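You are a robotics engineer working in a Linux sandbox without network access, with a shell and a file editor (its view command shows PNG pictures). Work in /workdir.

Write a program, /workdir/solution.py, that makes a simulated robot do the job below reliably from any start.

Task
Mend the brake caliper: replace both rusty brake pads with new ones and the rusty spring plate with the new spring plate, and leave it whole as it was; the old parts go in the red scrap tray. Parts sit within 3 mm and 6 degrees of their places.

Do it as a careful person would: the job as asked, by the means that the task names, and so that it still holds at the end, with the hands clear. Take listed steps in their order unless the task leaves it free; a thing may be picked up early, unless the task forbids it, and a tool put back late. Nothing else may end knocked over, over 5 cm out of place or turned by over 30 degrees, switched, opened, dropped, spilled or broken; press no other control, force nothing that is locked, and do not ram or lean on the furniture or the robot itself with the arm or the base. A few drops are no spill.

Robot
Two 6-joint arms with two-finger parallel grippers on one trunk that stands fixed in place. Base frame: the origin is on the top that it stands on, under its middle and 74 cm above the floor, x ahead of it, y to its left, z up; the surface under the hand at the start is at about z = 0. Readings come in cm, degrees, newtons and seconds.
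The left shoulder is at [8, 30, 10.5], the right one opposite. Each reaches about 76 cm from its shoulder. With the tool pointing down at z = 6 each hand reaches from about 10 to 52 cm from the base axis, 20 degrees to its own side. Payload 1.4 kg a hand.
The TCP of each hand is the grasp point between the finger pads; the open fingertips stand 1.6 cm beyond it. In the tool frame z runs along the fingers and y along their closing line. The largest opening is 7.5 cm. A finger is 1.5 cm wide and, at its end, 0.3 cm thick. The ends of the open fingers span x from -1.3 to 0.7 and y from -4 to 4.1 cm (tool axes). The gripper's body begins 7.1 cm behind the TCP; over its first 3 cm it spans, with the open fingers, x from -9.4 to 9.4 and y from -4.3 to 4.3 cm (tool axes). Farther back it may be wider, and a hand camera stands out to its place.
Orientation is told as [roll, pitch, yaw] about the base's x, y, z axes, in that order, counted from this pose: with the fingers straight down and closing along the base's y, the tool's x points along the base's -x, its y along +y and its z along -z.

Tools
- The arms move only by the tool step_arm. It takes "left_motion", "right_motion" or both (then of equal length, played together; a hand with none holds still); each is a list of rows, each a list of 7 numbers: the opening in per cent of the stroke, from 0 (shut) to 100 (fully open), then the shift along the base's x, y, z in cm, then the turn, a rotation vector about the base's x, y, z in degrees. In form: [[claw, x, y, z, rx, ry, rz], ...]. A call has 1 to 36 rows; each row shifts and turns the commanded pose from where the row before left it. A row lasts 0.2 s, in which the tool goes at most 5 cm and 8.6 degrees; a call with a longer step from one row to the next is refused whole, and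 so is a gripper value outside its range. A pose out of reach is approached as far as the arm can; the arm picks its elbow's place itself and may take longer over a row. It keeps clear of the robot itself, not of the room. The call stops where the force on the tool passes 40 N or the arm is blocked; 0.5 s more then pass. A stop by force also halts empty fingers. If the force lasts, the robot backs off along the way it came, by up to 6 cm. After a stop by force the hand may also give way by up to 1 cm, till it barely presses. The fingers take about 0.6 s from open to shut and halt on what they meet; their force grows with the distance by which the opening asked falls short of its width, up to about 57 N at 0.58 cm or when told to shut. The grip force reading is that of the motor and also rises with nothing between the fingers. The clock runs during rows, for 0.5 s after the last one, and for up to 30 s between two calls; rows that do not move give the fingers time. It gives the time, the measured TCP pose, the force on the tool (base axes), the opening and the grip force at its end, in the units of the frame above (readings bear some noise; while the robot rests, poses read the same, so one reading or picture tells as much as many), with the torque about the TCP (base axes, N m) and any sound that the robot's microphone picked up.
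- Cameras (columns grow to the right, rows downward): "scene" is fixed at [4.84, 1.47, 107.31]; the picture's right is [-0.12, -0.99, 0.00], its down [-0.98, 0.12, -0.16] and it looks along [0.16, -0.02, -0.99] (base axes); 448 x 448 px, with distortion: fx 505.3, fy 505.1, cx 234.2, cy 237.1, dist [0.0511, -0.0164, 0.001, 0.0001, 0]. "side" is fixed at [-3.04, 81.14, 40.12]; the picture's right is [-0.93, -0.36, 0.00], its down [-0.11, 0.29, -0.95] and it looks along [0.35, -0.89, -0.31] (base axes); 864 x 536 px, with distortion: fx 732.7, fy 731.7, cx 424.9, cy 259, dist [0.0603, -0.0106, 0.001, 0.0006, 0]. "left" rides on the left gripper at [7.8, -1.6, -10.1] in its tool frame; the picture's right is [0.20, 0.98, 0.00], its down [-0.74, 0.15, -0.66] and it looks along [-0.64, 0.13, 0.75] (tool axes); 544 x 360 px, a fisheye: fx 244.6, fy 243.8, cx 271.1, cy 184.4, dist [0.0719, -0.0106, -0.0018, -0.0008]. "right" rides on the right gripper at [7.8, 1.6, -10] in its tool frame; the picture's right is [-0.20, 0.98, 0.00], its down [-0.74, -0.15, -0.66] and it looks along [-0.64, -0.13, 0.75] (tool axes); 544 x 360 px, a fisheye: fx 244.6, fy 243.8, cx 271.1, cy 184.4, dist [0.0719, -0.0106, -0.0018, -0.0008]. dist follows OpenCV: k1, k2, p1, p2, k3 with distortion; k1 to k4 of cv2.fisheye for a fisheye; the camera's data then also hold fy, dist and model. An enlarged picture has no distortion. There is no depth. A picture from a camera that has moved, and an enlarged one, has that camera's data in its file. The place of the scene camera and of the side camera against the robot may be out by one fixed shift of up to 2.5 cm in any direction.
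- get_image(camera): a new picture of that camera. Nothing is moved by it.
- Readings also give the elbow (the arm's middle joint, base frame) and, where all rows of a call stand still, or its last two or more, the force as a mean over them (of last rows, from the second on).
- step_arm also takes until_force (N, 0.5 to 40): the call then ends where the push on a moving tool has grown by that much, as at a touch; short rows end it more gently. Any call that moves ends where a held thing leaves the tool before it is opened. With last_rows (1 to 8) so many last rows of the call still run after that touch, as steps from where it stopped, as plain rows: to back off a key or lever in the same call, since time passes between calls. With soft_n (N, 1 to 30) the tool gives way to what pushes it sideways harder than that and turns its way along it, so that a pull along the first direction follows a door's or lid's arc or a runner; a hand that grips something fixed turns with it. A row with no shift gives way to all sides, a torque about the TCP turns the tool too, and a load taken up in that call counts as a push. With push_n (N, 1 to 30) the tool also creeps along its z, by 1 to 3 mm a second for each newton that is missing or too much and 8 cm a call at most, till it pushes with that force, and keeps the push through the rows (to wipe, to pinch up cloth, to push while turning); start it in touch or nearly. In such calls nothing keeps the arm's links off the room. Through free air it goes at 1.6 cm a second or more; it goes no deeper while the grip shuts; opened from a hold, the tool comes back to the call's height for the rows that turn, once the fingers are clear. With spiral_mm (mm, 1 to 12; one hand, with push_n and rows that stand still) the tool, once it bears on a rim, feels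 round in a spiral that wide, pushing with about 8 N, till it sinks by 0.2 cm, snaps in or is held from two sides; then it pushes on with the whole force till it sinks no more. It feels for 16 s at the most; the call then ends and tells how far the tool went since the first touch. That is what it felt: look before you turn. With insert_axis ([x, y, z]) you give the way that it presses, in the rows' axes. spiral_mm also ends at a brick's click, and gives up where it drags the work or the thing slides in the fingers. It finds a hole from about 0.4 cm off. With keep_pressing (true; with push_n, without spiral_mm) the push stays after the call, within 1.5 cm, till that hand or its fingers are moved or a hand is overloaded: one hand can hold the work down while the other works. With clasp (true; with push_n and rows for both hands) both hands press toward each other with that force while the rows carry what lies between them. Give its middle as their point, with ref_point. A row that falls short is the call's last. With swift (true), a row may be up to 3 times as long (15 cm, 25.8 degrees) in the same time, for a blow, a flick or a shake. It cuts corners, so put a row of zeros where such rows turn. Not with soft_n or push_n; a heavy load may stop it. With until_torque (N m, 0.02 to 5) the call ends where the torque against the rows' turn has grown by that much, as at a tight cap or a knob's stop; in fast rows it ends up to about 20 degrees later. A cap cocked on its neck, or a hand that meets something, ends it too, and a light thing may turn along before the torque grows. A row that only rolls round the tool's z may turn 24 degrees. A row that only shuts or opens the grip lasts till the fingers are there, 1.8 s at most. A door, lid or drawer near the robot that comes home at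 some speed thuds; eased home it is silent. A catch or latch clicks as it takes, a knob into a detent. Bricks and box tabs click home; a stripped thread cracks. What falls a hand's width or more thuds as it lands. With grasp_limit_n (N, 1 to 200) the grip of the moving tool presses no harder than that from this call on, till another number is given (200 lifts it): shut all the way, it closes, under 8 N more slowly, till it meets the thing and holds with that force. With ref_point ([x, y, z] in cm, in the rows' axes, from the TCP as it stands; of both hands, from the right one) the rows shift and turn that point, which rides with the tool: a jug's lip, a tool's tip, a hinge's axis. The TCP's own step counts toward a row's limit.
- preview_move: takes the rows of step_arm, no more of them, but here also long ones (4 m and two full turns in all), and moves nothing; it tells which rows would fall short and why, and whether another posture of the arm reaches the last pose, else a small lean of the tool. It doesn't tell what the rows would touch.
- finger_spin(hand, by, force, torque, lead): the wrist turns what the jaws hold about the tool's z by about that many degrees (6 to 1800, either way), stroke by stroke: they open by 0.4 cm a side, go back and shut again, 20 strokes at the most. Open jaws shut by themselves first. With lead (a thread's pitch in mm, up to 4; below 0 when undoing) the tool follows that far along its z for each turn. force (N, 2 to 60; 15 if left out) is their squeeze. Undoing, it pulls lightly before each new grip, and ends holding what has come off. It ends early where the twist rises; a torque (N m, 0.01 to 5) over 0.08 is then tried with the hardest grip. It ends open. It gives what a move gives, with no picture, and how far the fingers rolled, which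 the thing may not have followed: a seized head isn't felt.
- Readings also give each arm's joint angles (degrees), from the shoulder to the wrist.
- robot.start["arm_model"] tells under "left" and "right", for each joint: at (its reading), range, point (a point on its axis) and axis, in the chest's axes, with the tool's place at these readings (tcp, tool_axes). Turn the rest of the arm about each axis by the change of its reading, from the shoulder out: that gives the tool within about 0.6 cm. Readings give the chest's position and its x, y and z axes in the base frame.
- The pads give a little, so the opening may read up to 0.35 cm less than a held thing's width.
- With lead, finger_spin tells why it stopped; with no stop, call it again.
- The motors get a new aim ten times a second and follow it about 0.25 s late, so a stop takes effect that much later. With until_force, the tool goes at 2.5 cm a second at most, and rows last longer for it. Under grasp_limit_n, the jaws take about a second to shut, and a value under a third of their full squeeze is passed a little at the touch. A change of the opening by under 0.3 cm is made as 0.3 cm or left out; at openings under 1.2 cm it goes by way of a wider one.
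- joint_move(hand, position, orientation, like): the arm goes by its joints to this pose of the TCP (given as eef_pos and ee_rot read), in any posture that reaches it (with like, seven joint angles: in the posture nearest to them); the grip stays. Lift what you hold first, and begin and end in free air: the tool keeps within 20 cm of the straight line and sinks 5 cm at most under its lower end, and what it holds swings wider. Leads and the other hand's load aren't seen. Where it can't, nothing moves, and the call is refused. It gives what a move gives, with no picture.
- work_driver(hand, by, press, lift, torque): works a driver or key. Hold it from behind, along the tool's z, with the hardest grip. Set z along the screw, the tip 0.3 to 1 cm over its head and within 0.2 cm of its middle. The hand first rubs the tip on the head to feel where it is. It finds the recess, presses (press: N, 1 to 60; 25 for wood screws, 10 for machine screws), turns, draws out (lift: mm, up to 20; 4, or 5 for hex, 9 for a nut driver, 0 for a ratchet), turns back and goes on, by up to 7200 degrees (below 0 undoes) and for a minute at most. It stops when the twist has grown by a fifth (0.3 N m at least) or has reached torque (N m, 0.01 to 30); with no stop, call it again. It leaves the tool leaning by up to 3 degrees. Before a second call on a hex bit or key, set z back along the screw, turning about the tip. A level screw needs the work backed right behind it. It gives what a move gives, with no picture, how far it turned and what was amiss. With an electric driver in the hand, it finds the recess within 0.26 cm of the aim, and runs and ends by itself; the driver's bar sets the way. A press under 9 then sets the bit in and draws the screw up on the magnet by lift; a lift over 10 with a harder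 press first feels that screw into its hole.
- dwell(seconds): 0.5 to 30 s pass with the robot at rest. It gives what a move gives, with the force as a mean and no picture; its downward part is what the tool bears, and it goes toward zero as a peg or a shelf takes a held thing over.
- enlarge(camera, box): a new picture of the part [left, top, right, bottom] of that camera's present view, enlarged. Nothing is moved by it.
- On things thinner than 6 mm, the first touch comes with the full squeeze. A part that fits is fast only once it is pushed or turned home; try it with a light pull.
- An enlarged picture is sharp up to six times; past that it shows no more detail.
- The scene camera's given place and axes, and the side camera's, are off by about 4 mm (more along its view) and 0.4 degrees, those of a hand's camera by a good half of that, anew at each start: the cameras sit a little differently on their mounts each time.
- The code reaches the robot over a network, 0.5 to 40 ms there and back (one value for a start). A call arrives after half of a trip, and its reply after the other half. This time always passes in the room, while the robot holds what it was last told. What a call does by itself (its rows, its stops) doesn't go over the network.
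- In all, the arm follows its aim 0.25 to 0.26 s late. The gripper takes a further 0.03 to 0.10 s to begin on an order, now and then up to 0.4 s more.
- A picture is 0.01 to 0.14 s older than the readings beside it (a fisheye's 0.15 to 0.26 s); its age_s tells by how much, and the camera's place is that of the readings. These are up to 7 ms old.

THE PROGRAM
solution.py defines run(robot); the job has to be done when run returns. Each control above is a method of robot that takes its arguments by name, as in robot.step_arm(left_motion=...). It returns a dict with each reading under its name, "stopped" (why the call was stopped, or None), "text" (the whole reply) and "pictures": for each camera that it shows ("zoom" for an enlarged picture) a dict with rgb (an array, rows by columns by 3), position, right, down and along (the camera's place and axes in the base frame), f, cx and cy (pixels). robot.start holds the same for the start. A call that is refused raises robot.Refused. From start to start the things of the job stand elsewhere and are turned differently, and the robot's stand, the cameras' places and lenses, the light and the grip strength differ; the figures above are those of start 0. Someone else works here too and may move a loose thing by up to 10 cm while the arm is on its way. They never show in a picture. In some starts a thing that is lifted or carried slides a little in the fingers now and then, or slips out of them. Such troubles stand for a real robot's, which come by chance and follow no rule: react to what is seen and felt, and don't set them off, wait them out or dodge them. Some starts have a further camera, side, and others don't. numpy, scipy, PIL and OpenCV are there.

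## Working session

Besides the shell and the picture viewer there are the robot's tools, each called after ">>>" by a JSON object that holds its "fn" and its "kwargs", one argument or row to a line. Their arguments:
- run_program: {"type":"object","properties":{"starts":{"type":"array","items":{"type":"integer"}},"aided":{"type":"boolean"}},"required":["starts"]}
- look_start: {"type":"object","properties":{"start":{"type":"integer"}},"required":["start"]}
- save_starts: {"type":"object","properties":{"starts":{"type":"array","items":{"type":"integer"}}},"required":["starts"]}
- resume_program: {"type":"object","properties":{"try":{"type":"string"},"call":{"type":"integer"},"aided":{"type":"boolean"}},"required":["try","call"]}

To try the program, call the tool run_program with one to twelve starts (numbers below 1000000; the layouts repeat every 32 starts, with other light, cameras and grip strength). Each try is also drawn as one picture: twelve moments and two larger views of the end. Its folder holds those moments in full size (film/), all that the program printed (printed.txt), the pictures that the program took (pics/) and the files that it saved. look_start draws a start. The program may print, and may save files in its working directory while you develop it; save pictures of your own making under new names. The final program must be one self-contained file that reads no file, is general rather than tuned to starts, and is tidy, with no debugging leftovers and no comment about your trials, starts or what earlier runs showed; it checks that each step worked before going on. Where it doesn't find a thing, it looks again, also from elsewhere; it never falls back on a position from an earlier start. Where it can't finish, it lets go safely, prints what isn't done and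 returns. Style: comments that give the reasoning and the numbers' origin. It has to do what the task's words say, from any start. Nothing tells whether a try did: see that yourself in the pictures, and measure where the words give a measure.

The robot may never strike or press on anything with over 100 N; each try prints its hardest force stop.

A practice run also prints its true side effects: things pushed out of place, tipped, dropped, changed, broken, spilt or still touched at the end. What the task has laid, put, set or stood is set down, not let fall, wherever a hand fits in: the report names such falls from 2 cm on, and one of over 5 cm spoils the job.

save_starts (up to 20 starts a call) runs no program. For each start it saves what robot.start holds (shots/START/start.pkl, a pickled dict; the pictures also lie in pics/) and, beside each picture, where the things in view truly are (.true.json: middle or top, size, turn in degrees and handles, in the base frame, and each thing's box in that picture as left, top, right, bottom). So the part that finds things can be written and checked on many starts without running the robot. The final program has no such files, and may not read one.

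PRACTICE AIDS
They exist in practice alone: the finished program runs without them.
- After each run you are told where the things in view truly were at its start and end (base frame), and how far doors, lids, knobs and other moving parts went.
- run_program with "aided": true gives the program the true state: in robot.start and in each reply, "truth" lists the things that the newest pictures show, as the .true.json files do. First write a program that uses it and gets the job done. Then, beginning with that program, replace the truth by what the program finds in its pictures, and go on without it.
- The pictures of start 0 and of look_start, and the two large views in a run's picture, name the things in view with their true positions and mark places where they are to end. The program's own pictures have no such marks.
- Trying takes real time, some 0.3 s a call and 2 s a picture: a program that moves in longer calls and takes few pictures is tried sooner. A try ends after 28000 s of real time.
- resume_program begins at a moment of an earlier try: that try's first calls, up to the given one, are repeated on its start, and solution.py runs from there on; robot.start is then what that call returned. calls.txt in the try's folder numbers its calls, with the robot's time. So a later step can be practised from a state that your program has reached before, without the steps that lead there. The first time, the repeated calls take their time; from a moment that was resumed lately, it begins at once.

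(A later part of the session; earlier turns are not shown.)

```bash
cd /workdir && cat src/d_parts.py src/d_things.py src/e_track.py
```

```text
# ---------------------------------------------------------------------------
# The things of the job. Their sizes were measured in close-up pictures.
# The caliper's frame has its origin on the bench under its middle, x along the
# pins toward their heads, y along the pads and z up.
# ---------------------------------------------------------------------------

WALL_IN, WALL_OUT, WALL_TOP = 2.63, 4.0, 9.4  # the two walls that carry the pins
WINDOW, BRIDGE_TOP = 5.08, 9.0                # the bridges join the walls at y = +-WINDOW
DISC_TOP = 6.6
PAD_HEIGHT, PAD_PLATE, PAD_TAB = 8.8, 0.5, 2.4
HANDLE_HEIGHT, HANDLE_WIDTH = 3.4, 1.6        # the bow on the spring plate
SHAFT, HEAD, HEAD_RADIUS = 8.5, 2.2, 0.63     # a pin
TRAY_FLOOR, TRAY_RIM, TRAY_INSIDE = 0.4, 3.5, (10.2, 11.2)

# Where the parts sit in the caliper, and the new pads in their holder.
PAD_SEATS = [turn(z=a) @ move(2.57, 0, 2.8) for a in (0, 180)]
SPRING_SEAT = move(z=7.2)
PIN_SEATS = [move(WALL_OUT, y, 8.48) for y in (-3.8, 3.8)]
HOLDER_SEATS = [turn(z=a) @ move(3.56, 0, 0.4) for a in (0, 180)]


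def caliper_solids():
    x = (WALL_IN, WALL_OUT)
    quarter = plate(YELLOW, x, [(2.9, 1), (5.2, 1), (7.2, 4), (7.2, 8.4), (6.2, WALL_TOP), (3.3, WALL_TOP), (2.9, 9)])
    quarter += plate(YELLOW, x, [(1.8, 1), (2.9, 1), (2.9, 6.3), (1.8, 4.8)])
    quarter += turned(YELLOW, [(WALL_OUT, 2.0), (5.45, 2.0), (6.1, 1.6)], 3.9, 4.1)
    quarter += turned(BLACK, [(WALL_OUT, 0.68), (4.45, 0.68)], 6.3, 6.6, 6)
    quarter += block(YELLOW, (1.08, WALL_IN), (WINDOW, 6.4), (1, 6.8))
    bridge = plate(YELLOW, (-WALL_IN, WALL_IN), [(WINDOW, 6.8), (7.2, 6.8), (7.2, 8.4), (6.6, BRIDGE_TOP),
                                                 (WINDOW + 0.3, BRIDGE_TOP), (WINDOW, BRIDGE_TOP - 0.3)])
    return (bevelled(NAVY, (-8.5, 8.5), (-8.8, 8.8), (0, 1), 0.2) + mirrored(quarter, 0, 1) + mirrored(bridge, 1)
            + mirrored(block(YELLOW, x, (-1.8, 1.8), (1, 4.8)), 0) + block(GREY, (-1, 1), (-8, 8), (1, DISC_TOP)))


def pad_solids(stuff):
    """The origin is at the foot of the plate's back; the lining faces -x."""
    x, top = (-PAD_PLATE, 0), PAD_HEIGHT
    half = plate(stuff, x, [(1.2, 5.2), (1.8, 5.2), (1.2, 6)])
    half += plate(stuff, x, [(2.8, 5.2), (4.8, 5.2), (4.8, 6.2), (4.4, 6.6), (3.2, 6.6), (2.8, 6.2)])
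    tab = plate(stuff, x, [(-1.2, 5.2), (1.2, 5.2), (1.2, top - 0.5), (0.7, top), (-0.7, top), (-1.2, top - 0.5)])
    return (block(stuff, x, (-5, 5), (0, 5.2)) + tab + mirrored(half, 1)
            + bevelled(GREY, (-1.5, -PAD_PLATE), (-4.7, 4.7), (0, 4.4), 0.13))


def spring_solids(stuff):
    """The origin is under the handle; the wings, which the pins hold down, lie along y."""
    half = block(stuff, (-1.95, 1.95), (0.78, 1.6), (0, 0.14))
    half += plate(stuff, (-0.9, 0.9), [(1.6, 0), (1.46, 0.14), (2.0, 0.88), (2.05, 0.74)])
    half += block(stuff, (-0.9, 0.9), (2.0, 4.9), (0.74, 0.88))
    half += block(stuff, (-0.9, 0.9), (0.66, HANDLE_WIDTH / 2), (0, HANDLE_HEIGHT))
    return block(stuff, (-0.9, 0.9), (-0.66, 0.66), (HANDLE_HEIGHT - 0.14, HANDLE_HEIGHT)) + mirrored(half, 1)


def pin_solids():
    """The origin is on the axis where the head begins; the shaft points along -x."""
    return (turned(BLACK, [(0, HEAD_RADIUS), (HEAD - 0.2, HEAD_RADIUS), (HEAD, HEAD_RADIUS - 0.2)], 0, 0)
            + turned(STEEL, [(0, 0.24), (0.45 - SHAFT, 0.24), (-SHAFT, 0.04)], 0, 0))


def holder_solids():
    y = (-5.6, 5.6)
    return (block(WOOD, (-5, 5), y, (0, 0.4)) + block(WOOD, (-1.95, 1.95), y, (0.4, 2.35))
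            + mirrored(block(WOOD, (3.7, 5), y, (0.4, 2.35)), 0))


def tray_solids():
    (a, b), z = TRAY_INSIDE, (0, TRAY_RIM)
    return (block(RED, (-a, a), (-b, b), (0, TRAY_FLOOR)) + mirrored(block(RED, (a, 11), (-12, 12), z), 0)
            + mirrored(block(RED, (-a, a), (b, 12), z), 1))


def finger_solids():
    """In the tool's frame, shut: a blade that flares away from the camera. Rows are z, x from, x to, thickness."""
    cuts = [(1.6, -0.45, 0.7, 0.25), (0.3, -1.55, 0.8, 0.5), (-3.8, -5, 1.15, 2.2), (-5.3, -9.2, 1.5, 2.3)]
    rings = [[(x, y, z) for x in (x0, x1) for y in (0, thick)] for z, x0, x1, thick in cuts]
    return [(GREY, np.array(a + b, float)) for a, b in zip(rings, rings[1:])]


def palm_solids():
    """The rest of the hand: rail, housing, motor and the camera on its bracket."""
    return (block(GREY, (-9.4, 1.9), (-5.5, 5.5), (-7.1, -5.2)) + block(GREY, (-9.4, 1.9), (-4.3, 4.3), (-10.1, -7.1))
            + block(GREY, (-8, -0.4), (-3.8, 3.8), (-19, -10.1)))


CALIPER, HOLDER, TRAY, PIN = map(Shape, (caliper_solids(), holder_solids(), tray_solids(), pin_solids()))
OLD_PAD, NEW_PAD = Shape(pad_solids(RUST)), Shape(pad_solids(BLUE))
OLD_SPRING, NEW_SPRING = Shape(spring_solids(RUST)), Shape(spring_solids(STEEL))
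HEADS = Shape(sum((placed(pin_solids()[:1], T) for T in PIN_SEATS), []))
FINGERS = [Shape(mirrored(finger_solids(), 1)[k:k + 3]) for k in (0, 3)]
PALM = Shape(palm_solids())
CAMERA = Shape(block(GREY, (0, 9.6), (-2.9, 2.9), (-13, -9.8)))


# ---------------------------------------------------------------------------
# How the things lie and how they are held
# ---------------------------------------------------------------------------

TIP = 1.6  # the fingertips stand this far beyond the TCP
STROKE = 7.5
UP = np.array([0.0, 0.0, 1.0])
# T is the tool's pose in the thing's frame; flaw ranks the hold among others, the firmest lowest.
Grasp = collections.namedtuple("Grasp", "T thickness opening flaw", defaults=[0.0])


def tool(p, yaw, lean=0.0):
    """A tool pose: the hand camera looks along 'yaw', and the fingers lean that way."""
    return pose(p, rot((0, 0, yaw)) @ rot((0, -lean, 0)) @ DOWN)


def grasps(point, depth, yaws, leans, thickness, opening):
    """Grasps from above, with the fingertips 'depth' beyond a point of the thing."""
    return [Grasp(tool(point, yaw, lean) @ move(z=depth - TIP), thickness, opening) for lean in leans for yaw in yaws]


def pinches(points, axis, thickness, depths, flaw):
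    """Grasps from all sides, with the fingers closing along an axis of the thing."""
    across = (turn(z=90), turn(), turn(x=90))[axis]
    return [Grasp(pose(point) @ across @ grasp.T, thickness, min(thickness + 1.6, STROKE), flaw - 0.3 * depth)
            for point in points for depth in depths
            for grasp in grasps((0, 0, 0), depth, (0, 180), range(0, 360, 15), thickness, None)]


def resting(shape, T, level=0.0):
    """Pose T, lifted or lowered until the shape touches that level."""
    return move(z=level - apply(T, shape.corners)[:, 2].min()) @ T


class Thing:
    """offset is its pose in its carrier, the thing that it sits in, or else on the bench; None while not known."""

    rests = [np.eye(4)]               # how it can lie, the handiest way first
    twins = [np.eye(4), turn(z=180)]  # the turns that leave it as it was

    def __init__(self, name, shape, colour, carrier=None, offset=None, seat=None):
        self.name, self.shape, self.colour, self.points = name, shape, colour, shape.outline(0.7)
        self.carrier, self.offset, self.seat = carrier, offset, seat
        self.rests = [resting(shape, pose(-apply(T, shape.middle)) @ T) for T in self.rests]

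    @property
    def T(self):
        if self.carrier is None:
            return self.offset
        return None if self.carrier.T is None else self.carrier.T @ self.offset

    def put(self, T, carrier=None):
        self.carrier, self.offset = carrier, T if carrier is None else inv(carrier.T) @ T

    def middle(self):
        return apply(self.T, self.shape.middle)


class Part(Thing):
    """A thing that the hand takes.

    weight (N) is from the arm's sag. way_out is its straight way from its seat. 'proper' grasps suit
    the caliper; 'makeshift' ones serve to move it from where no proper one can be had. lays are the
    ways to set it down: a resting pose, and a tip about its y from which it settles into that.
    """

    def shifts(self):
        """From its seat along its way out, about a centimetre apart."""
        return np.linspace(0 * UP, self.way_out, int(norm(self.way_out)) + 1)

    def lay(self, rest, tip):
        """Its pose as it is let go and as it comes to lie."""
        return resting(self.shape, self.rests[rest] @ turn(y=tip)), self.rests[rest]

    def alike(self, T, to):
        """Of the poses that look like T, the one that is turned most like 'to'."""
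        return max((T @ twin for twin in self.twins), key=lambda M: np.trace(to[:3, :3].T @ M[:3, :3]))


class Pad(Part):
    weight, way_out = 2.5, 7.4 * UP
    rests, twins = [np.eye(4), turn(y=-90), turn(y=90)], [np.eye(4)]
    lays = [(0, 0)] + [(rest, tip) for tip in (0, 38, -38, 46, -46) for rest in (1, 2)]
    # On the faces of the tab, down to the height of the ears.
    proper = grasps((-0.25, 0, 6.6), 0, (90, -90), (20, 25, 15, 30, 10), PAD_PLATE, 2.4)
    # On the tab's faces and edges, on an ear, on plate and lining, across the lining, and across it all.
    makeshift = (pinches([(-0.25, 0, 7.5)], 0, PAD_PLATE, (0.9,), 0)
                 + pinches([(-0.25, 0, 7.2)], 1, PAD_TAB, (0.9, 0.4, 0.15, -0.1), 0)
                 + pinches([(-0.25, y, 5.7) for y in (-3.8, 3.8)], 0, PAD_PLATE, (0.7,), 0.6)
                 + pinches([(-0.75, y, 2.2) for y in (-3.2, 0, 3.2)], 0, 1.5, (0.6,), 0.2)
                 + pinches([(-1.0, 0, 2.2)], 2, 4.4, (0.1,), 0.3)
                 + pinches([(-0.25, y, 3.3) for y in (-3.8, 3.8)], 2, 6.6, (0.6, 0.1), 0.8))


class Spring(Part):
    weight, way_out = 0.4, 2.4 * UP
    rests = [np.eye(4), turn(y=108), turn(x=148.4)]  # upright, on its side, on the handle and a wing's end
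    lays = [(rest, tip) for rest in (0, 1) for tip in (0, 15, -15, 30, -30)] + [(2, 0)]
    # On the handle. At a lean near 18 degrees the flared fingers have room between the pads' tabs.
    proper = grasps((0, 0, 1.9), 0, (0, 180), (18, 22, 14), HANDLE_WIDTH, 2.8)
    # On the handle's sides and edges, and on a wing's edges.
    makeshift = (pinches([(0, 0, 2.4)], 1, HANDLE_WIDTH, (0.5, 0), 0) + pinches([(0, 0, 2.4)], 0, 1.8, (0.5, 0), 0.3)
                 + pinches([(0, 3.7, 0.8)], 0, 1.8, (0.5, 0.2), 0.7))


class Pin(Part):
    weight, way_out = 0.3, np.array([SHAFT, 0, 0])
    rests = [turn(y=-2.8)]  # on the rim of its head and the end of its shaft
    twins = [turn(x=roll) for roll in (0, 25, -25, 50, -50)]
    lays = [(0, tip) for tip in (0, 15, -15, 30, -30)]
    # On the head, with the shaft under the camera; the bench keeps the fingertips from going deeper.
    proper = grasps((1.4, 0, 0), 0.5, (0,), (7, 12), 2 * HEAD_RADIUS, 3.0)
    pulling = grasps((1.4, 0, 0), 0.9, (0,), (10, 15, 20), 2 * HEAD_RADIUS, 3.0)
    makeshift = (pinches([(1.1, 0, 0)], 1, 2 * HEAD_RADIUS, (0.5, 0.25), 0)
                 + pinches([(x, 0, 0) for x in (-1.5, -4, -6.5)], 1, 0.48, (0.2,), 0.3))

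    def alike(self, T, to):
        """It is round."""
        y = unit(np.cross(to[:3, 2], T[:3, 0]))
        return pose(T[:3, 3], np.c_[T[:3, 0], y, np.cross(T[:3, 0], y)])


class Bench:
    """The things of the job; those that sit in no other have yet to be found."""

    def __init__(self):
        self.caliper, self.tray = Thing("caliper", CALIPER, YELLOW), Thing("tray", TRAY, RED)
        self.holder = Thing("pad holder", HOLDER, BLUE)
        self.pins = [Pin("pin", PIN, STEEL, self.caliper, T, T) for T in PIN_SEATS]
        self.old = [Spring("rusty spring plate", OLD_SPRING, RUST, self.caliper, SPRING_SEAT, SPRING_SEAT)]
        self.old += [Pad("rusty pad", OLD_PAD, RUST, self.caliper, T, T) for T in PAD_SEATS]
        self.pads = [Pad("new pad", NEW_PAD, BLUE, self.holder, *Ts) for Ts in zip(HOLDER_SEATS, PAD_SEATS)]
        self.spring = Spring("new spring plate", NEW_SPRING, STEEL, seat=SPRING_SEAT)
        self.things = [self.caliper, self.tray, self.holder, *self.pins, *self.old, *self.pads, self.spring]


# ---------------------------------------------------------------------------
# Fitting shapes to pictures by their edges
# ---------------------------------------------------------------------------

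def cast(things, dirs):
    """Depth, material and normal of what rays meet; things are (shape, pose in the camera's frame)."""
    depth, stuff, normal = np.full(len(dirs), np.inf), np.full(len(dirs), GREY), np.zeros((len(dirs), 3))
    for shape, T in things:
        d, plane = shape.cast(inv(T)[:3, 3], dirs @ T[:3, :3])
        hit = d < depth
        depth[hit], stuff[hit] = d[hit], shape.material[plane[hit]]
        normal[hit] = shape.planes[plane[hit], :3] @ T[:3, :3].T
    return depth, stuff, normal


class Edges:
    """Points along those edges of a shape that a picture should show."""

    def __init__(self, pic, shape, T, others=(), count=500):
        eye = inv(T)[:3, 3]
        facing = (shape.planes[:, :3] @ eye + shape.planes[:, 3] > 0)[shape.sides]
        normals = shape.planes[shape.sides, :3]
        sharp = (normals[:, 0] * normals[:, 1]).sum(1) < 0.88
        ends = shape.ends[(facing[:, 0] != facing[:, 1]) | (facing.all(1) & sharp)]
        # Cut the edges finely, then thin the pieces in view out to an even spacing in the picture.
        a, b = shape.corners[ends[:, 0]], shape.corners[ends[:, 1]]
        length = np.linalg.norm(b - a, axis=1)
        away = max(norm(eye - shape.middle) - 0.5 * shape.radius, 6.0)
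        pieces = np.ceil(length / max(3 * away / pic.f[0], 0.04)).astype(int)
        edge = np.repeat(np.arange(len(ends)), pieces)
        share = (np.arange(len(edge)) - np.repeat(np.cumsum(pieces) - pieces, pieces) + 0.5) / pieces[edge]
        step = (b - a)[edge]
        P = a[edge] + step * share[:, None]
        X = apply(T, P)
        uv = pic.pixels(X)
        tangent = pic.pixels(apply(T, P + step / pieces[edge, None])) - uv
        size = np.linalg.norm(tangent, axis=1) * (pic.inside(uv, 5) & (X[:, 2] > 1))
        spacing = max(size.sum() / (2.2 * count), 2.5)
        keep = np.flatnonzero(np.diff(np.floor(np.r_[0, np.cumsum(size)] / spacing)) > 0)
        P, X, uv, across = P[keep], X[keep], uv[keep], unit(tangent[keep, ::-1] * (1, -1))
        # An edge shows where nothing hides it and the two sides of it differ.
        things, far = [(shape, T), *others], np.linalg.norm(X, axis=1)
        side = max(0.6, 0.02 * pic.f[0] / away)
        d0, s0, n0 = cast(things, pic.rays(uv - side * across))
        d1, s1, n1 = cast(things, pic.rays(uv + side * across))
        near = np.minimum(d0, d1)
        jump = np.maximum(d0, d1) > near + 0.5
        shows = (np.abs(near - far) < 0.1 + 5 * side * far / pic.f[0])
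        shows &= jump | (s0 != s1) | ((n0 * n1).sum(1) < 0.88)
        self.P, self.uv, self.across = P[shows], uv[shows], across[shows]
        self.change, self.spacing = TINTS[s1[shows]] - TINTS[s0[shows]], spacing
        self.worth = np.where((s0 == RED) & (s1 == RED), 0.3, 1.0)[shows]  # the tray's inner edges are round and faint

    def strength(self, slope):
        """How well slopes (point, place, feature) across the edges suit the materials beside them."""
        hue = self.change[:, 1:]
        coloured = np.linalg.norm(hue, axis=1) > 0.25
        along = (slope[..., 1:] * unit(hue)[:, None].astype(np.float32)).sum(-1)
        light = np.abs(slope[..., 0])
        # Between colours, the hue must change the right way; elsewhere any change counts.
        by_hue = np.maximum(along + 0.25 * light, 0)
        by_light = np.sqrt(light ** 2 + 0.3 * (slope[..., 1:] ** 2).sum(-1))
        return np.where(coloured[:, None], by_hue, 0.8 * by_light)

    def candidates(self, pic, reach, blur):
        """The offsets (pixels) and weights of the likely edges across each point."""
        step = max(0.5, blur / 2)
        at = np.arange(-np.ceil(reach / step) - 2, np.ceil(reach / step) + 3) * step
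        line = self.uv[:, None] + at[None, :, None] * self.across[:, None]
        aside = (self.across[:, ::-1] * (1, -1) * min(0.33 * self.spacing, 3))[:, None]
        image = pic.features(blur)
        profile = sum(sample(image, line + k * aside) for k in (-1, 0, 1)) / 3
        s = self.strength((profile[:, 2:] - profile[:, :-2]) * (1.25 * (blur + 0.5) / step))
        left, mid, right = s[:, :-2], s[:, 1:-1], s[:, 2:]
        peak = (mid > left) & (mid >= right) & pic.inside(line[:, 2:-2], 1)
        offset = at[2:-2] + step * 0.5 * (left - right) / np.minimum(left - 2 * mid + right, -1e-9)
        weight = np.where(peak, mid ** 2 / (mid ** 2 + 0.12 ** 2), 0)
        best = np.argsort(-weight, axis=1)[:, :6]
        return np.take_along_axis(np.where(peak, offset, 0), best, 1), np.take_along_axis(weight, best, 1)

    def rates(self, pic, T):
        """Pixels by which each edge goes across itself per unit of the six shifts and turns of pose T."""
        base = pic.pixels(apply(T, self.P))
        moved = [pic.pixels(apply(T @ twist(d), self.P)) - base for d in np.eye(6) * 0.01]
        return np.stack([(m * self.across).sum(1) for m in moved], 1) / 0.01

    def best_shift(self, pic, reach, blur):
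        """The shift in the picture that lays the most edges on seen ones."""
        image, across = pic.features(blur), self.across.astype(np.float32)
        gx, gy = (cv2.Sobel(image, cv2.CV_32F, k, 1 - k) * (0.31 * (blur + 0.5)) for k in (1, 0))
        a = np.arange(-np.ceil(reach / blur), np.ceil(reach / blur) + 1) * blur
        shifts = np.stack(np.meshgrid(a, a), -1).reshape(-1, 2)
        uv = self.uv[:, None] + shifts
        s = self.strength(sample(gx, uv) * across[:, :1, None] + sample(gy, uv) * across[:, 1:, None]) ** 2
        score = np.average(s / (s + 0.15 ** 2) * pic.inside(uv), 0, self.worth)
        return shifts[score.argmax()], score.max()


def doubt(sizes, about=np.eye(4)):
    """The covariance of a pose whose shifts and turns have these doubts in the frame 'about' of its own."""
    R, A = about[:3, :3], np.zeros((6, 6))
    A[:3, :3] = A[3:, 3:] = R
    A[:3, 3:] = np.radians(np.cross(about[:3, 3], R.T).T)
    return A @ np.diag(np.square(sizes)) @ A.T


class Fit:
    """A shape's pose T, as fitted to a picture from a guess.

    slack: how far off (cm) the guess may be. prior: the covariance of the guess in the shape's own
    six shifts and turns. others: (shape, pose) of what may hide it or lie behind it.
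    score is the share of its edges that the picture shows; spread the covariance of the pose.
    """

    def __init__(self, pic, shape, guess, others, slack, prior):
        self.T, self.score, self.count, self.spread = guess, 0.0, 0, prior
        first = T = inv(pic.T) @ guess
        others = [(s, inv(pic.T) @ M) for s, M in others]
        scale = pic.f[0] / norm(apply(T, shape.middle))
        finest = max(1.0, 0.025 * scale)  # the models are true to about 0.025 cm
        width, stiffness = max(0.5 * slack * scale, finest), np.linalg.inv(self.spread)
        if width > 4 * finest:
            edges, blur = Edges(pic, shape, T, others, 300), max(1.5, width / 8)
            if len(edges.P) < 12:
                return
            shift, _ = edges.best_shift(pic, 2 * width, blur)
            middle = edges.P.mean(0)
            rate = (pic.pixels(apply(T, middle + 0.01 * np.eye(3))) - pic.pixels(apply(T, middle))).T / 0.01
            gain = self.spread[:3, :3] @ rate.T
            T = T @ pose(gain @ np.linalg.solve(rate @ gain + np.eye(2), shift))
            width = max(3 * blur, 2 * finest)
        for w in np.geomspace(width, finest, 2 + int(2 * np.log(width / finest))):
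            edges = Edges(pic, shape, T, others, 800)
            if len(edges.P) < 12:
                return
            offset, weight = edges.candidates(pic, 2.5 * w, round(max(0.7, w / 3), 1))
            J, x, strayed = edges.rates(pic, T), np.zeros(6), gap(np.eye(4), inv(first) @ T)
            for k in range(6):
                like = weight * np.exp(-0.5 * ((offset - (J @ x)[:, None]) / (w * (1 - 0.07 * k))) ** 2)
                total = like.sum(1)
                seen = (like * offset).sum(1) / (total + 1e-9)
                belief = total / (total + 0.15) / (10 * w * w)  # some ten neighbours err together
                H = J.T @ (J * belief[:, None]) + stiffness
                x = np.linalg.solve(H, J.T @ (belief * seen) - stiffness @ strayed)
            T = T @ twist(x)
        self.T, self.count, self.spread = pic.T @ T, len(J), np.linalg.inv(H)
        self.score = np.average(like.max(1), weights=edges.worth)
```

```bash
cd /workdir && cat src/f_chain.py src/g_arm.py src/h_plan.py
```

```text
# ---------------------------------------------------------------------------
# An arm's geometry
# ---------------------------------------------------------------------------

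JOINTS = [0, 1, 3, 4, 5, 6]  # the third of the seven readings is no joint


def read_pose(reply, side):
    R = Rotation.from_euler("xyz", reply[side + "_ee_rot"], degrees=True).as_matrix()
    return pose(reply[side + "_eef_pos"], R @ DOWN)


class Chain:
    def __init__(self, start, side):
        model, chest = start["arm_model"][side], pose(start["chest position"], square(np.array(start["chest axes"]).T))
        self.home = np.array(model["at"])[JOINTS]
        self.low, self.high = np.array(model["range"])[JOINTS].T
        self.low[2] = 30  # the elbow is straight at 14 degrees, and near there the robot's rows fall short
        self.points = apply(chest, np.array(model["point"])[JOINTS])
        self.axes = unit(np.array(model["axis"])[JOINTS]) @ chest[:3, :3].T
        self.rest = chest @ pose(model["tcp"], square(np.array(model["tool_axes"]).T))
        self.base = self.points[0]

    def mounted(self, M, zero):
        """The same arm on a mount that is off by M, with joints that read less than they are by 'zero'."""
        other = copy.copy(self)
        other.points, other.axes, other.rest = apply(M, self.points), self.axes @ M[:3, :3].T, M @ self.rest
        other.low, other.high = self.low + zero, self.high + zero
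        return other

    def walk(self, q):
        """The tool's pose, and each joint's point and axis, at joint angles q."""
        R, p, points, axes = np.eye(3), np.zeros(3), [], []
        for point, axis, angle in zip(self.points, self.axes, q - self.home):
            points.append(R @ point + p)
            axes.append(R @ axis)
            R = R @ rot(axis * angle)
            p = points[-1] - R @ point
        return pose(p, R) @ self.rest, np.array(points), np.array(axes)

    def forward(self, q):
        return self.walk(q)[0]

    def margin(self, q):
        return np.minimum(q - self.low, self.high - q).min()

    def solve(self, T, q=None):
        """Joint angles for pose T, and their least distance from a limit (very low if out of reach)."""
        if q is None:
            q = self.home.copy()
            to, was = T[:3, 3] - 24 * T[:3, 2] - self.base, self.rest[:3, 3] - self.base
            q[0] += np.degrees(np.arctan2(to[1], to[0]) - np.arctan2(was[1], was[0])) * self.axes[0, 2]
        q = np.array(q, float)
        for _ in range(30):
            F, points, axes = self.walk(q)
            d = gap(F, T)
            miss = np.r_[d[:3], 20 * np.radians(d[3:])]  # a radian counts as the hand's length
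            if norm(miss) < 0.005:
                q -= 360 * np.round((q - (self.low + self.high) / 2) / 360)
                return q, self.margin(q)
            J = np.vstack([np.cross(axes, F[:3, 3] - points).T, 20 * axes.T])
            step = np.degrees(np.linalg.solve(J.T @ J + 0.3 * np.eye(6), J.T @ miss))
            q += step * min(1, 30 / np.abs(step).max())
        return q, -90.0


# ---------------------------------------------------------------------------
# The working arm: its calibration and its moves
# ---------------------------------------------------------------------------

class Trouble(Exception):
    """A step did not go as meant."""


EMPTY = 0.15  # shut fingers that read less than this hold nothing
# Degrees by which friction keeps each joint behind its aim; the aim leads by as much.
LAG = np.array([0.09, 0.19, 0.17, 0.6, 0.6, 0.63])
# Degrees by which the play in its gear keeps each link behind its motor.
PLAY = np.array([0.13, 0.03, 0.02, 0.01, 0.06, 0.05])
# Degrees per N m by which each motor stays behind its aim, and by which each link stays behind its motor.
YIELD = 1 / np.array([5.3, 5.3, 5.3, 0.24, 0.24, 0.24])
FLEX = np.array([0.07, 0.07, 0.07, 0.26, 0.3, 0.3])
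# The unknowns of the calibration, and their doubt before the first picture: the joints' zeros,
# the give of the outer four per N m of weight, the arm's mount, the camera's mount, and the
# x, y and yaw of the caliper, which is bolted down and so serves as the yardstick.
ZERO, GIVE, MOUNT, EYE, MARK = slice(0, 6), slice(6, 10), slice(10, 16), slice(16, 22), slice(22, 25)
DOUBT = np.array([1.5, 1.5, 1.5, 2.5, 2.5, 2.5, 0.15, 0.25, 0.3, 0.3, 0.7, 0.7, 0.7, 1, 1, 0.5,
                  0.2, 0.25, 0.3, 0.22, 0.22, 0.22, 5, 5, 10])


class Arm:
    """Poses and joint angles given to and by this class are the true ones, not the readings."""

    def __init__(self, robot, side):
        self.robot, self.side = robot, side
        self.chain, self.real = Chain(robot.start, side), Chain(robot.start, side)
        self.error, self.doubt = np.zeros(25), np.diag(DOUBT ** 2)
        self.error[GIVE] = 0.1, 0.4, 0.5, 0.8
        self.drift, self.effort, self.heading = np.zeros(6), np.zeros(6), np.zeros(6)
        self.burden, self.opening, self.rested, self.aligned = (0.0, np.zeros(3)), STROKE, True, False
        self.take(robot.start)
        self.aim = read_pose(robot.start, side)
        self.lens = Picture(robot.start["pictures"][side])
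        self.eye = inv(self.aim) @ self.lens.T

    def locate(self, read):
        self.reading = self.chain.solve(read, self.reading)[0]
        self.q = self.reading + self.bend(self.reading, self.error)
        self.T = self.real.forward(self.q)

    def take(self, reply):
        self.reading = np.array(reply[self.side + "_joint angles"])[JOINTS]
        self.locate(read_pose(reply, self.side))
        self.width = reply[self.side + "_finger_gap"]
        self.force = np.array(reply[self.side + "_ft_force"])
        self.text = reply["text"]

    # -- calibration

    def torque(self, q):
        """What the motors exert beyond the arm's own weight; burden is a held thing's weight and its middle."""
        T, points, axes = self.chain.walk(q)
        return self.effort + np.cross(axes, apply(T, self.burden[1]) - points)[:, 2] * self.burden[0] / 100

    def bend(self, q, error):
        """True less read joint angles."""
        T, points, axes = self.chain.walk(q)
        # Rough middles and masses (kg) of the forearm, the two wrist motors and the hand.
        middles = np.array([(points[2] + points[3]) / 2, points[3], points[4], T[:3, 3] - 11 * T[:3, 2]])
        weights = np.outer([0.9, 0.4, 0.35, 0.8], (0, 0, -0.1))
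        load = [axes[j] @ np.cross(middles[j - 2:] - points[j], weights[j - 2:]).sum(0) for j in range(2, 6)]
        return error[ZERO] + np.r_[0, 0, error[GIVE] * load] - FLEX * self.torque(q) - PLAY * self.heading

    def camera(self, error):
        q = self.reading + self.bend(self.reading, error)
        return twist(error[MOUNT]) @ self.chain.forward(q) @ self.eye @ twist(error[EYE])

    def learn(self, pic, fit, is_mark):
        """A Kalman step from a fit of the caliper, or of a thing that stands level on the bench."""
        seen = inv(pic.T) @ fit.T
        level = flat(*fit.T[:2, 3], yaw_of(fit.T))

        def miss(error):
            return gap(np.eye(4), inv(flat(*error[MARK]) if is_mark else level) @ self.camera(error) @ seen)

        # The model is not exact, so what was learnt in other postures counts for a little less.
        self.doubt[ZERO, ZERO] += np.diag(np.square(0.1 * LAG))
        r = miss(self.error)
        J = np.stack([miss(self.error + 0.01 * d) - r for d in np.eye(25)], 1) / 0.01
        # Play in the joints leaves about 0.04 cm and 0.15 degrees unexplained.
        noise = fit.spread + np.diag(np.square([0.04] * 3 + [0.15] * 3))
        if not is_mark:
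            noise += np.diag([1e4, 1e4, 0, 0, 0, 1e4])
        weight = np.linalg.inv(J @ self.doubt @ J.T + noise)
        if r @ weight @ r > 60:  # far beyond chance for six numbers: a wrong fit
            return False
        gain = self.doubt @ J.T @ weight
        self.error, self.doubt = self.error - gain @ r, self.doubt - gain @ J @ self.doubt
        self.real = self.chain.mounted(twist(self.error[MOUNT]), self.error[ZERO])
        self.locate(self.chain.forward(self.reading))
        pic.T = self.camera(self.error)
        fit.T = pic.T @ seen
        return True

    def picture(self, points=None):
        if not self.rested:  # the soft joints creep on, and a picture is a quarter of a second old
            self.take(self.robot.dwell(seconds=0.7))
            self.rested = True
        pic = shoot(self.robot, self.side, self.lens, self.camera(self.error), points)
        self.locate(pic.T @ inv(self.eye))
        pic.T = self.camera(self.error)
        return pic

    # -- moves

    def send(self, steps):
        rows = [[100 * self.opening / STROKE, *map(float, d)] for d in steps]
        for i in range(0, len(rows), 36):
            reply = self.robot.step_arm(**{self.side + "_motion": rows[i:i + 36]})
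            self.take(reply)
            self.rested = False
            stop = reply["stopped"] or ("out of reach" in self.text and "a row was out of reach")
            if stop:  # the next rows then count from where the tool is
                self.aim, self.effort = read_pose(reply, self.side), np.zeros(6)
                self.locate(self.aim)
                raise Trouble(f"the move was stopped: {stop}")
        if self.burden[0] and self.width < EMPTY:
            raise Trouble("the part has left the hand")

    def jaws(self, opening):
        self.opening = opening
        self.send([np.zeros(6)])

    def play(self, path, rest=0, effort=np.zeros(6)):
        """Go through joint angles, a row each, and rest for some rows; effort is torque to exert besides."""
        steps, last, travel, self.effort = [], self.q, np.zeros(6), effort
        for q in path:
            travel = np.clip(travel + q - last, -0.4, 0.4)
            self.heading = np.clip(self.heading + (q - last) / 0.15, -1, 1)
            lead = LAG * np.tanh(travel / 0.2) + self.drift + YIELD * self.torque(q)
            aim = self.chain.forward(q - self.bend(q, self.error) + lead)
            d = gap(self.aim, aim)
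            n = int(max(norm(d[:3]) / 4.9, norm(d[3:]) / 8.5)) + 1
            steps += [d / n] * n
            self.aim, last = aim, q
        self.send(steps + [np.zeros(6)] * rest)

    def sail(self, path, rest=0):
        """Play a path through free air; its miss at the end is partly lasting, and is allowed for from then on."""
        self.play(path, rest)
        if norm(gap(self.real.forward(path[-1]), self.T)[:3]) > 1.5:  # more than friction and sag explain
            raise Trouble("something is in the way")
        self.drift = np.clip(self.drift + 0.35 * (path[-1] - self.q), -1, 1)

    def bear(self, R, force, point):
        """Exert a pure force at a point of the tool, from where it is, while holding its axes at R.

        The wrist is so soft that a plain lead of the aim would tip the hand by a degree a newton.
        """
        at = apply(self.T, point)
        q = self.angles(pose(at - R @ point, R))
        _, points, axes = self.real.walk(q)
        self.play([q], rest=1, effort=np.cross(axes, at - points) @ force / 100)

    def angles(self, T, near=None):
        q, margin = self.real.solve(T, self.q if near is None else near)
        if margin < 0.5:
            raise Trouble("a pose is out of reach")
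        return q

    def glide(self, *goals, pace=1.0, rest=0):
        """Straight lines through poses, at about 'pace' cm a row."""
        path, last = [self.q], self.T
        for goal in goals:
            d = gap(last, goal)
            n = int(max(norm(d[:3]), norm(d[3:]) / 3) / pace) + 1
            for k in range(1, n + 1):
                path.append(self.angles(nudge(last, d * k / n), path[-1]))
            last = goal
        self.sail(path[1:], rest)

    def travel(self, corners, pace):
        """Straight lines in joint space, starting and ending gently."""
        corners = np.array([self.q, *corners])
        length = np.r_[0, np.cumsum(np.abs(np.diff(corners, axis=0) * (1.3, 1.3, 1, 1, 1, 0.6)).max(1) + 1e-6)]
        n = int(length[-1] / pace) + 3
        at = np.cumsum(np.minimum(np.minimum(np.arange(1, n + 1), np.arange(n, 0, -1)), 3))
        self.sail(np.stack([np.interp(at / at[-1] * length[-1], length, c) for c in corners.T], 1), rest=1)

    def settle(self, goal, tolerance=0.1, point=(0, 0, 0)):
        """In free air, go to a pose, and correct until a point that rides with the tool is where it should be."""
        for _ in range(5):
            self.glide(goal)
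            if norm(apply(goal, point) - apply(self.T, point)) < tolerance and norm(gap(goal, self.T)[3:]) < 0.7:
                break

    def push(self, start, shift, step, give):
        """Go from a pose along a line, a step a call; stop where the tool stays behind by more than 'give'."""
        n = int(np.ceil(norm(shift) / step))
        for k in range(1, n + 1):
            goal = pose(np.multiply(shift, k / n)) @ start
            self.play([self.angles(goal)])
            if gap(self.T, goal)[:3] @ unit(shift) > give:
                return False
        return True

    def drive(self, R, point, way, length):
        """Move a point of the tool along 'way' against a tight fit, with a force that grows until it yields.

        It ends after 'length', at a snap or at the most force that the soft wrist can lead by, and
        gives the force that it has come to.
        """
        start, gone, force = apply(self.T, point), 0.0, 6.0
        for _ in range(40):
            self.bear(R, force * way, point)
            step = (apply(self.T, point) - start) @ way - gone
            gone += step
            if gone > length or force > 27 or "snap" in self.text or "pop" in self.text:
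                break
            force = max(1.0, force + (2 if step < 0.08 else 2.5 * (0.45 - step)))
        return force


# ---------------------------------------------------------------------------
# Keeping clear
# ---------------------------------------------------------------------------

FINGER_POINTS = [finger.outline(0.4) for finger in FINGERS]
PALM_POINTS = np.vstack([PALM.outline(1.5), CAMERA.outline(1.5)])


def hand_points(width):
    return np.vstack([FINGER_POINTS[0] + (0, width / 2, 0), FINGER_POINTS[1] - (0, width / 2, 0), PALM_POINTS])


def hand_shapes(T, width):
    """What of the hand can hide things from its camera."""
    return [(FINGERS[0], T @ move(y=width / 2)), (FINGERS[1], T @ move(y=-width / 2)), (PALM, T)]


def rod(a, b, radius):
    """A solid around a line, for the robot's own links."""
    ball = radius * unit([v for v in itertools.product((-1, 0, 1), repeat=3) if any(v)])
    return [(GREY, np.vstack([ball + a, ball + b]))]


def arm_shape(arm):
    T, joints, _ = arm.real.walk(arm.q)
    line = [joints[0] * (1, 1, 0), *joints[1:], T[:3, 3]]
    return Shape(sum((rod(a, b, 6) for a, b in zip(line, line[1:])), []))


FOOT, POLE = Shape(rod((0, 0, 0), (0, 0, 5), 6.5)), Shape(rod((0, 0, 0), (0, 0, 100), 3))  # the trunk


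def distance(P, obstacles, enough, radius=0.0):
    """The least distance of balls at P from the obstacles, counted up to 'enough'."""
    least, radius = enough, np.broadcast_to(radius, len(P))
    for shape, T in obstacles:
        local = (P - T[:3, 3]) @ T[:3, :3]
        near = np.maximum(shape.low - local, local - shape.high).max(1) - radius < least
        if near.any():
            least = min(least, (shape.distance(local[near]) - radius[near]).min())
    return least


class Planner:
    """Where the working arm may go among the things whose places are known."""

    def __init__(self, arm, things):
        self.arm, self.things, self.fixed = arm, things, [(FOOT, np.eye(4))]
        self.held, self.grip = None, None  # the thing in the hand, and its pose in the tool's frame

    def obstacles(self, *without):
        known = [t for t in self.things if t.T is not None and t is not self.held and t not in without]
        return [(t.shape, t.T) for t in known] + self.fixed + [(POLE, np.eye(4))]

    @staticmethod
    def moving(width, load):
        return hand_points(width) if load is None else np.vstack([hand_points(width), load])

    def room(self, q, width, obstacles, load=None, enough=3.0):
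        """The least distance of the arm, and of points that it carries, from the obstacles, the bench and itself."""
        T, joints, axes = self.arm.real.walk(q)
        hand = apply(T, self.moving(width, load))
        # The links are 8 cm thick; the wrist's yaw motor stands out along its axis.
        links = np.vstack([np.linspace(joints[1], joints[2], 6)[2:], np.linspace(joints[2], joints[3], 7),
                           joints[4] + 1.5 * axes[4]])
        P, radius = np.vstack([hand, links]), np.r_[np.zeros(len(hand)), np.full(len(links), 4.5)]
        own = np.vstack([np.linspace(joints[1], joints[2], 7), joints[0] - (0, 0, 3), joints[0]])
        itself = cdist(hand[::3], own).min() - 5.0
        bench = (P[:, 2] - radius).min() + 0.3  # its height is known well, so fingertips may come close
        return distance(P, obstacles, min(enough, itself, bench), radius)

    def allows(self, poses, width, without=(), load=None, room=0.3, margin=3.0):
        """Whether the arm reaches all these poses, that far from its joints' limits and from the other things."""
        qs = []
        for T in poses:
            q, spare = self.arm.real.solve(T, qs[-1] if qs else None)
            if spare < margin:
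                return False
            qs.append(q)
        obstacles = self.obstacles(*without)
        return all(self.room(q, width, obstacles, load, room) >= room for q in qs)

    def load(self):
        return None if self.held is None else apply(self.grip, self.held.points)

    def bearing(self, p):
        to = np.asarray(p)[:2] - self.arm.real.base[:2]
        return np.degrees(np.arctan2(to[1], to[0]))

    def raised(self, q, height, radius=None):
        """Joint angles with the tool at least that high, and that far out, leaning outward as far as the wrist needs."""
        T = self.arm.real.forward(q)
        heading, out = rot((0, 0, self.bearing(T[:3, 3]))), radius - norm(T[:2, 3] - self.arm.real.base[:2]) if radius else 0
        if T[2, 3] >= height and out == 0:
            return q
        for lean in range(0, 50, 7):
            up = pose((*T[:2, 3], max(height, T[2, 3])) + out * heading[:, 0], rot(-lean * heading[:, 1]) @ T[:3, :3])
            solved, margin = self.arm.real.solve(up, q)
            if margin > 3:
                return solved
        return None

    def route(self, start, goal):
        """Corners of a free way between joint angles, or None; it goes up, over and down."""
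        width, load, obstacles = max(self.arm.opening, self.arm.width), self.load(), self.obstacles()
        ends = [self.room(q, width, obstacles, load) for q in (start, goal)]
        low = min(self.arm.real.forward(q)[2, 3] for q in (start, goal))
        far = norm(gap(*map(self.arm.real.forward, (start, goal)))[:2]) > 8
        # Long ways lead over the tallest loose things (9.2 cm), as these may have been moved.
        level = 12 + (2 if load is None else max(2, load[:, 2].max())) if far else low
        best, best_spare = None, -1.5
        for radius, height in itertools.product((None, 28, 22, 38), level + np.array([0, 3, 6, 10, 14])):
            corners = [start, self.raised(start, height, radius), self.raised(goal, height, radius), goal]
            if any(q is None for q in corners):
                continue
            qs = np.vstack([np.linspace(a, b, int(np.abs(b - a).max() / 2.5) + 2) for a, b in zip(corners, corners[1:])])
            P = np.array([self.arm.real.forward(q)[:3, 3] for q in qs])
            # Near its ends a way cannot have more room than the ends have.
            wanted = np.minimum(2.0, np.minimum(*[end + 0.25 * np.linalg.norm(P - p, axis=1) - 0.3
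                                                  for end, p in zip(ends, P[[0, -1]])]))
            room = np.array([self.room(q, width, obstacles, load, 2.0) for q in qs])
            if (room >= wanted - 1e-6).all():
                return corners[1:]
            if (room - wanted).min() > best_spare and (room > np.minimum(wanted - 0.2, 0.3)).all():
                best, best_spare = corners[1:], (room - wanted).min()
        return best

    def detours(self, start, goal):
        """Free ways: the direct one, then those by way of a high pose where the hand has room to turn about."""
        yield self.route(start, goal)
        for bearing in (self.bearing(self.arm.real.forward(goal)[:3, 3]), 0):
            hub = self.arm.real.solve(flat(*self.arm.real.base[:2], bearing) @ tool((24, 0, 26), 0, 32))[0]
            there, back = self.route(start, hub), self.route(hub, goal)
            yield there and back and there + back

    def eased(self, T, point=None, axis=None):
        """Pose T, tipped about a point no more than the wrist needs to reach it; about a given axis if that serves."""
        point = T[:3, 3] if point is None else point
        outward = -rot((0, 0, self.bearing(point)))[:, 1]
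        axes = [outward] if axis is None else [axis * np.sign(axis @ outward), outward]
        for axis, angle in itertools.product(axes, range(0, 41, 4)):
            tipped = pose(point) @ turn(*angle * axis) @ pose(-point) @ T
            if self.arm.real.solve(tipped)[1] > 4:
                return tipped
        return T

    def reaches(self, T):
        """Go to a pose if there is a free way; tells whether there was."""
        q, margin = self.arm.real.solve(T)
        corners = margin > 0.5 and next(filter(None, self.detours(self.arm.q, q)), None)
        if corners:
            self.arm.travel(corners, pace=7 if self.held is None else 5)
        return bool(corners)

    def go(self, T):
        if not self.reaches(T):
            raise Trouble("no free way was found")

    def vantage(self, target, away, spin=0, out=22, aside=0):
        """A free pose that has the target 'away' cm beyond the fingers, where the camera sees it well."""
        for more, less, farther in [(0, 1, 0), (8, 1, 0), (0, 0.7, 2), (16, 0.7, 0), (8, 0.4, 4), (25, 0.4, 4), (-10, 0, 4),
                                    (15, 0, 8), (35, 0, 8)]:
            R = rot((0, 0, self.bearing(target))) @ rot((aside * less, -out - more, 0)) @ rot((0, 0, spin * less)) @ DOWN
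            T = pose(target - (away + farther) * R[:, 2], R)
            q, margin = self.arm.real.solve(T)
            if margin > 4 and self.room(q, STROKE, self.obstacles(), self.load()) > 2.5:
                return T
        return None
```

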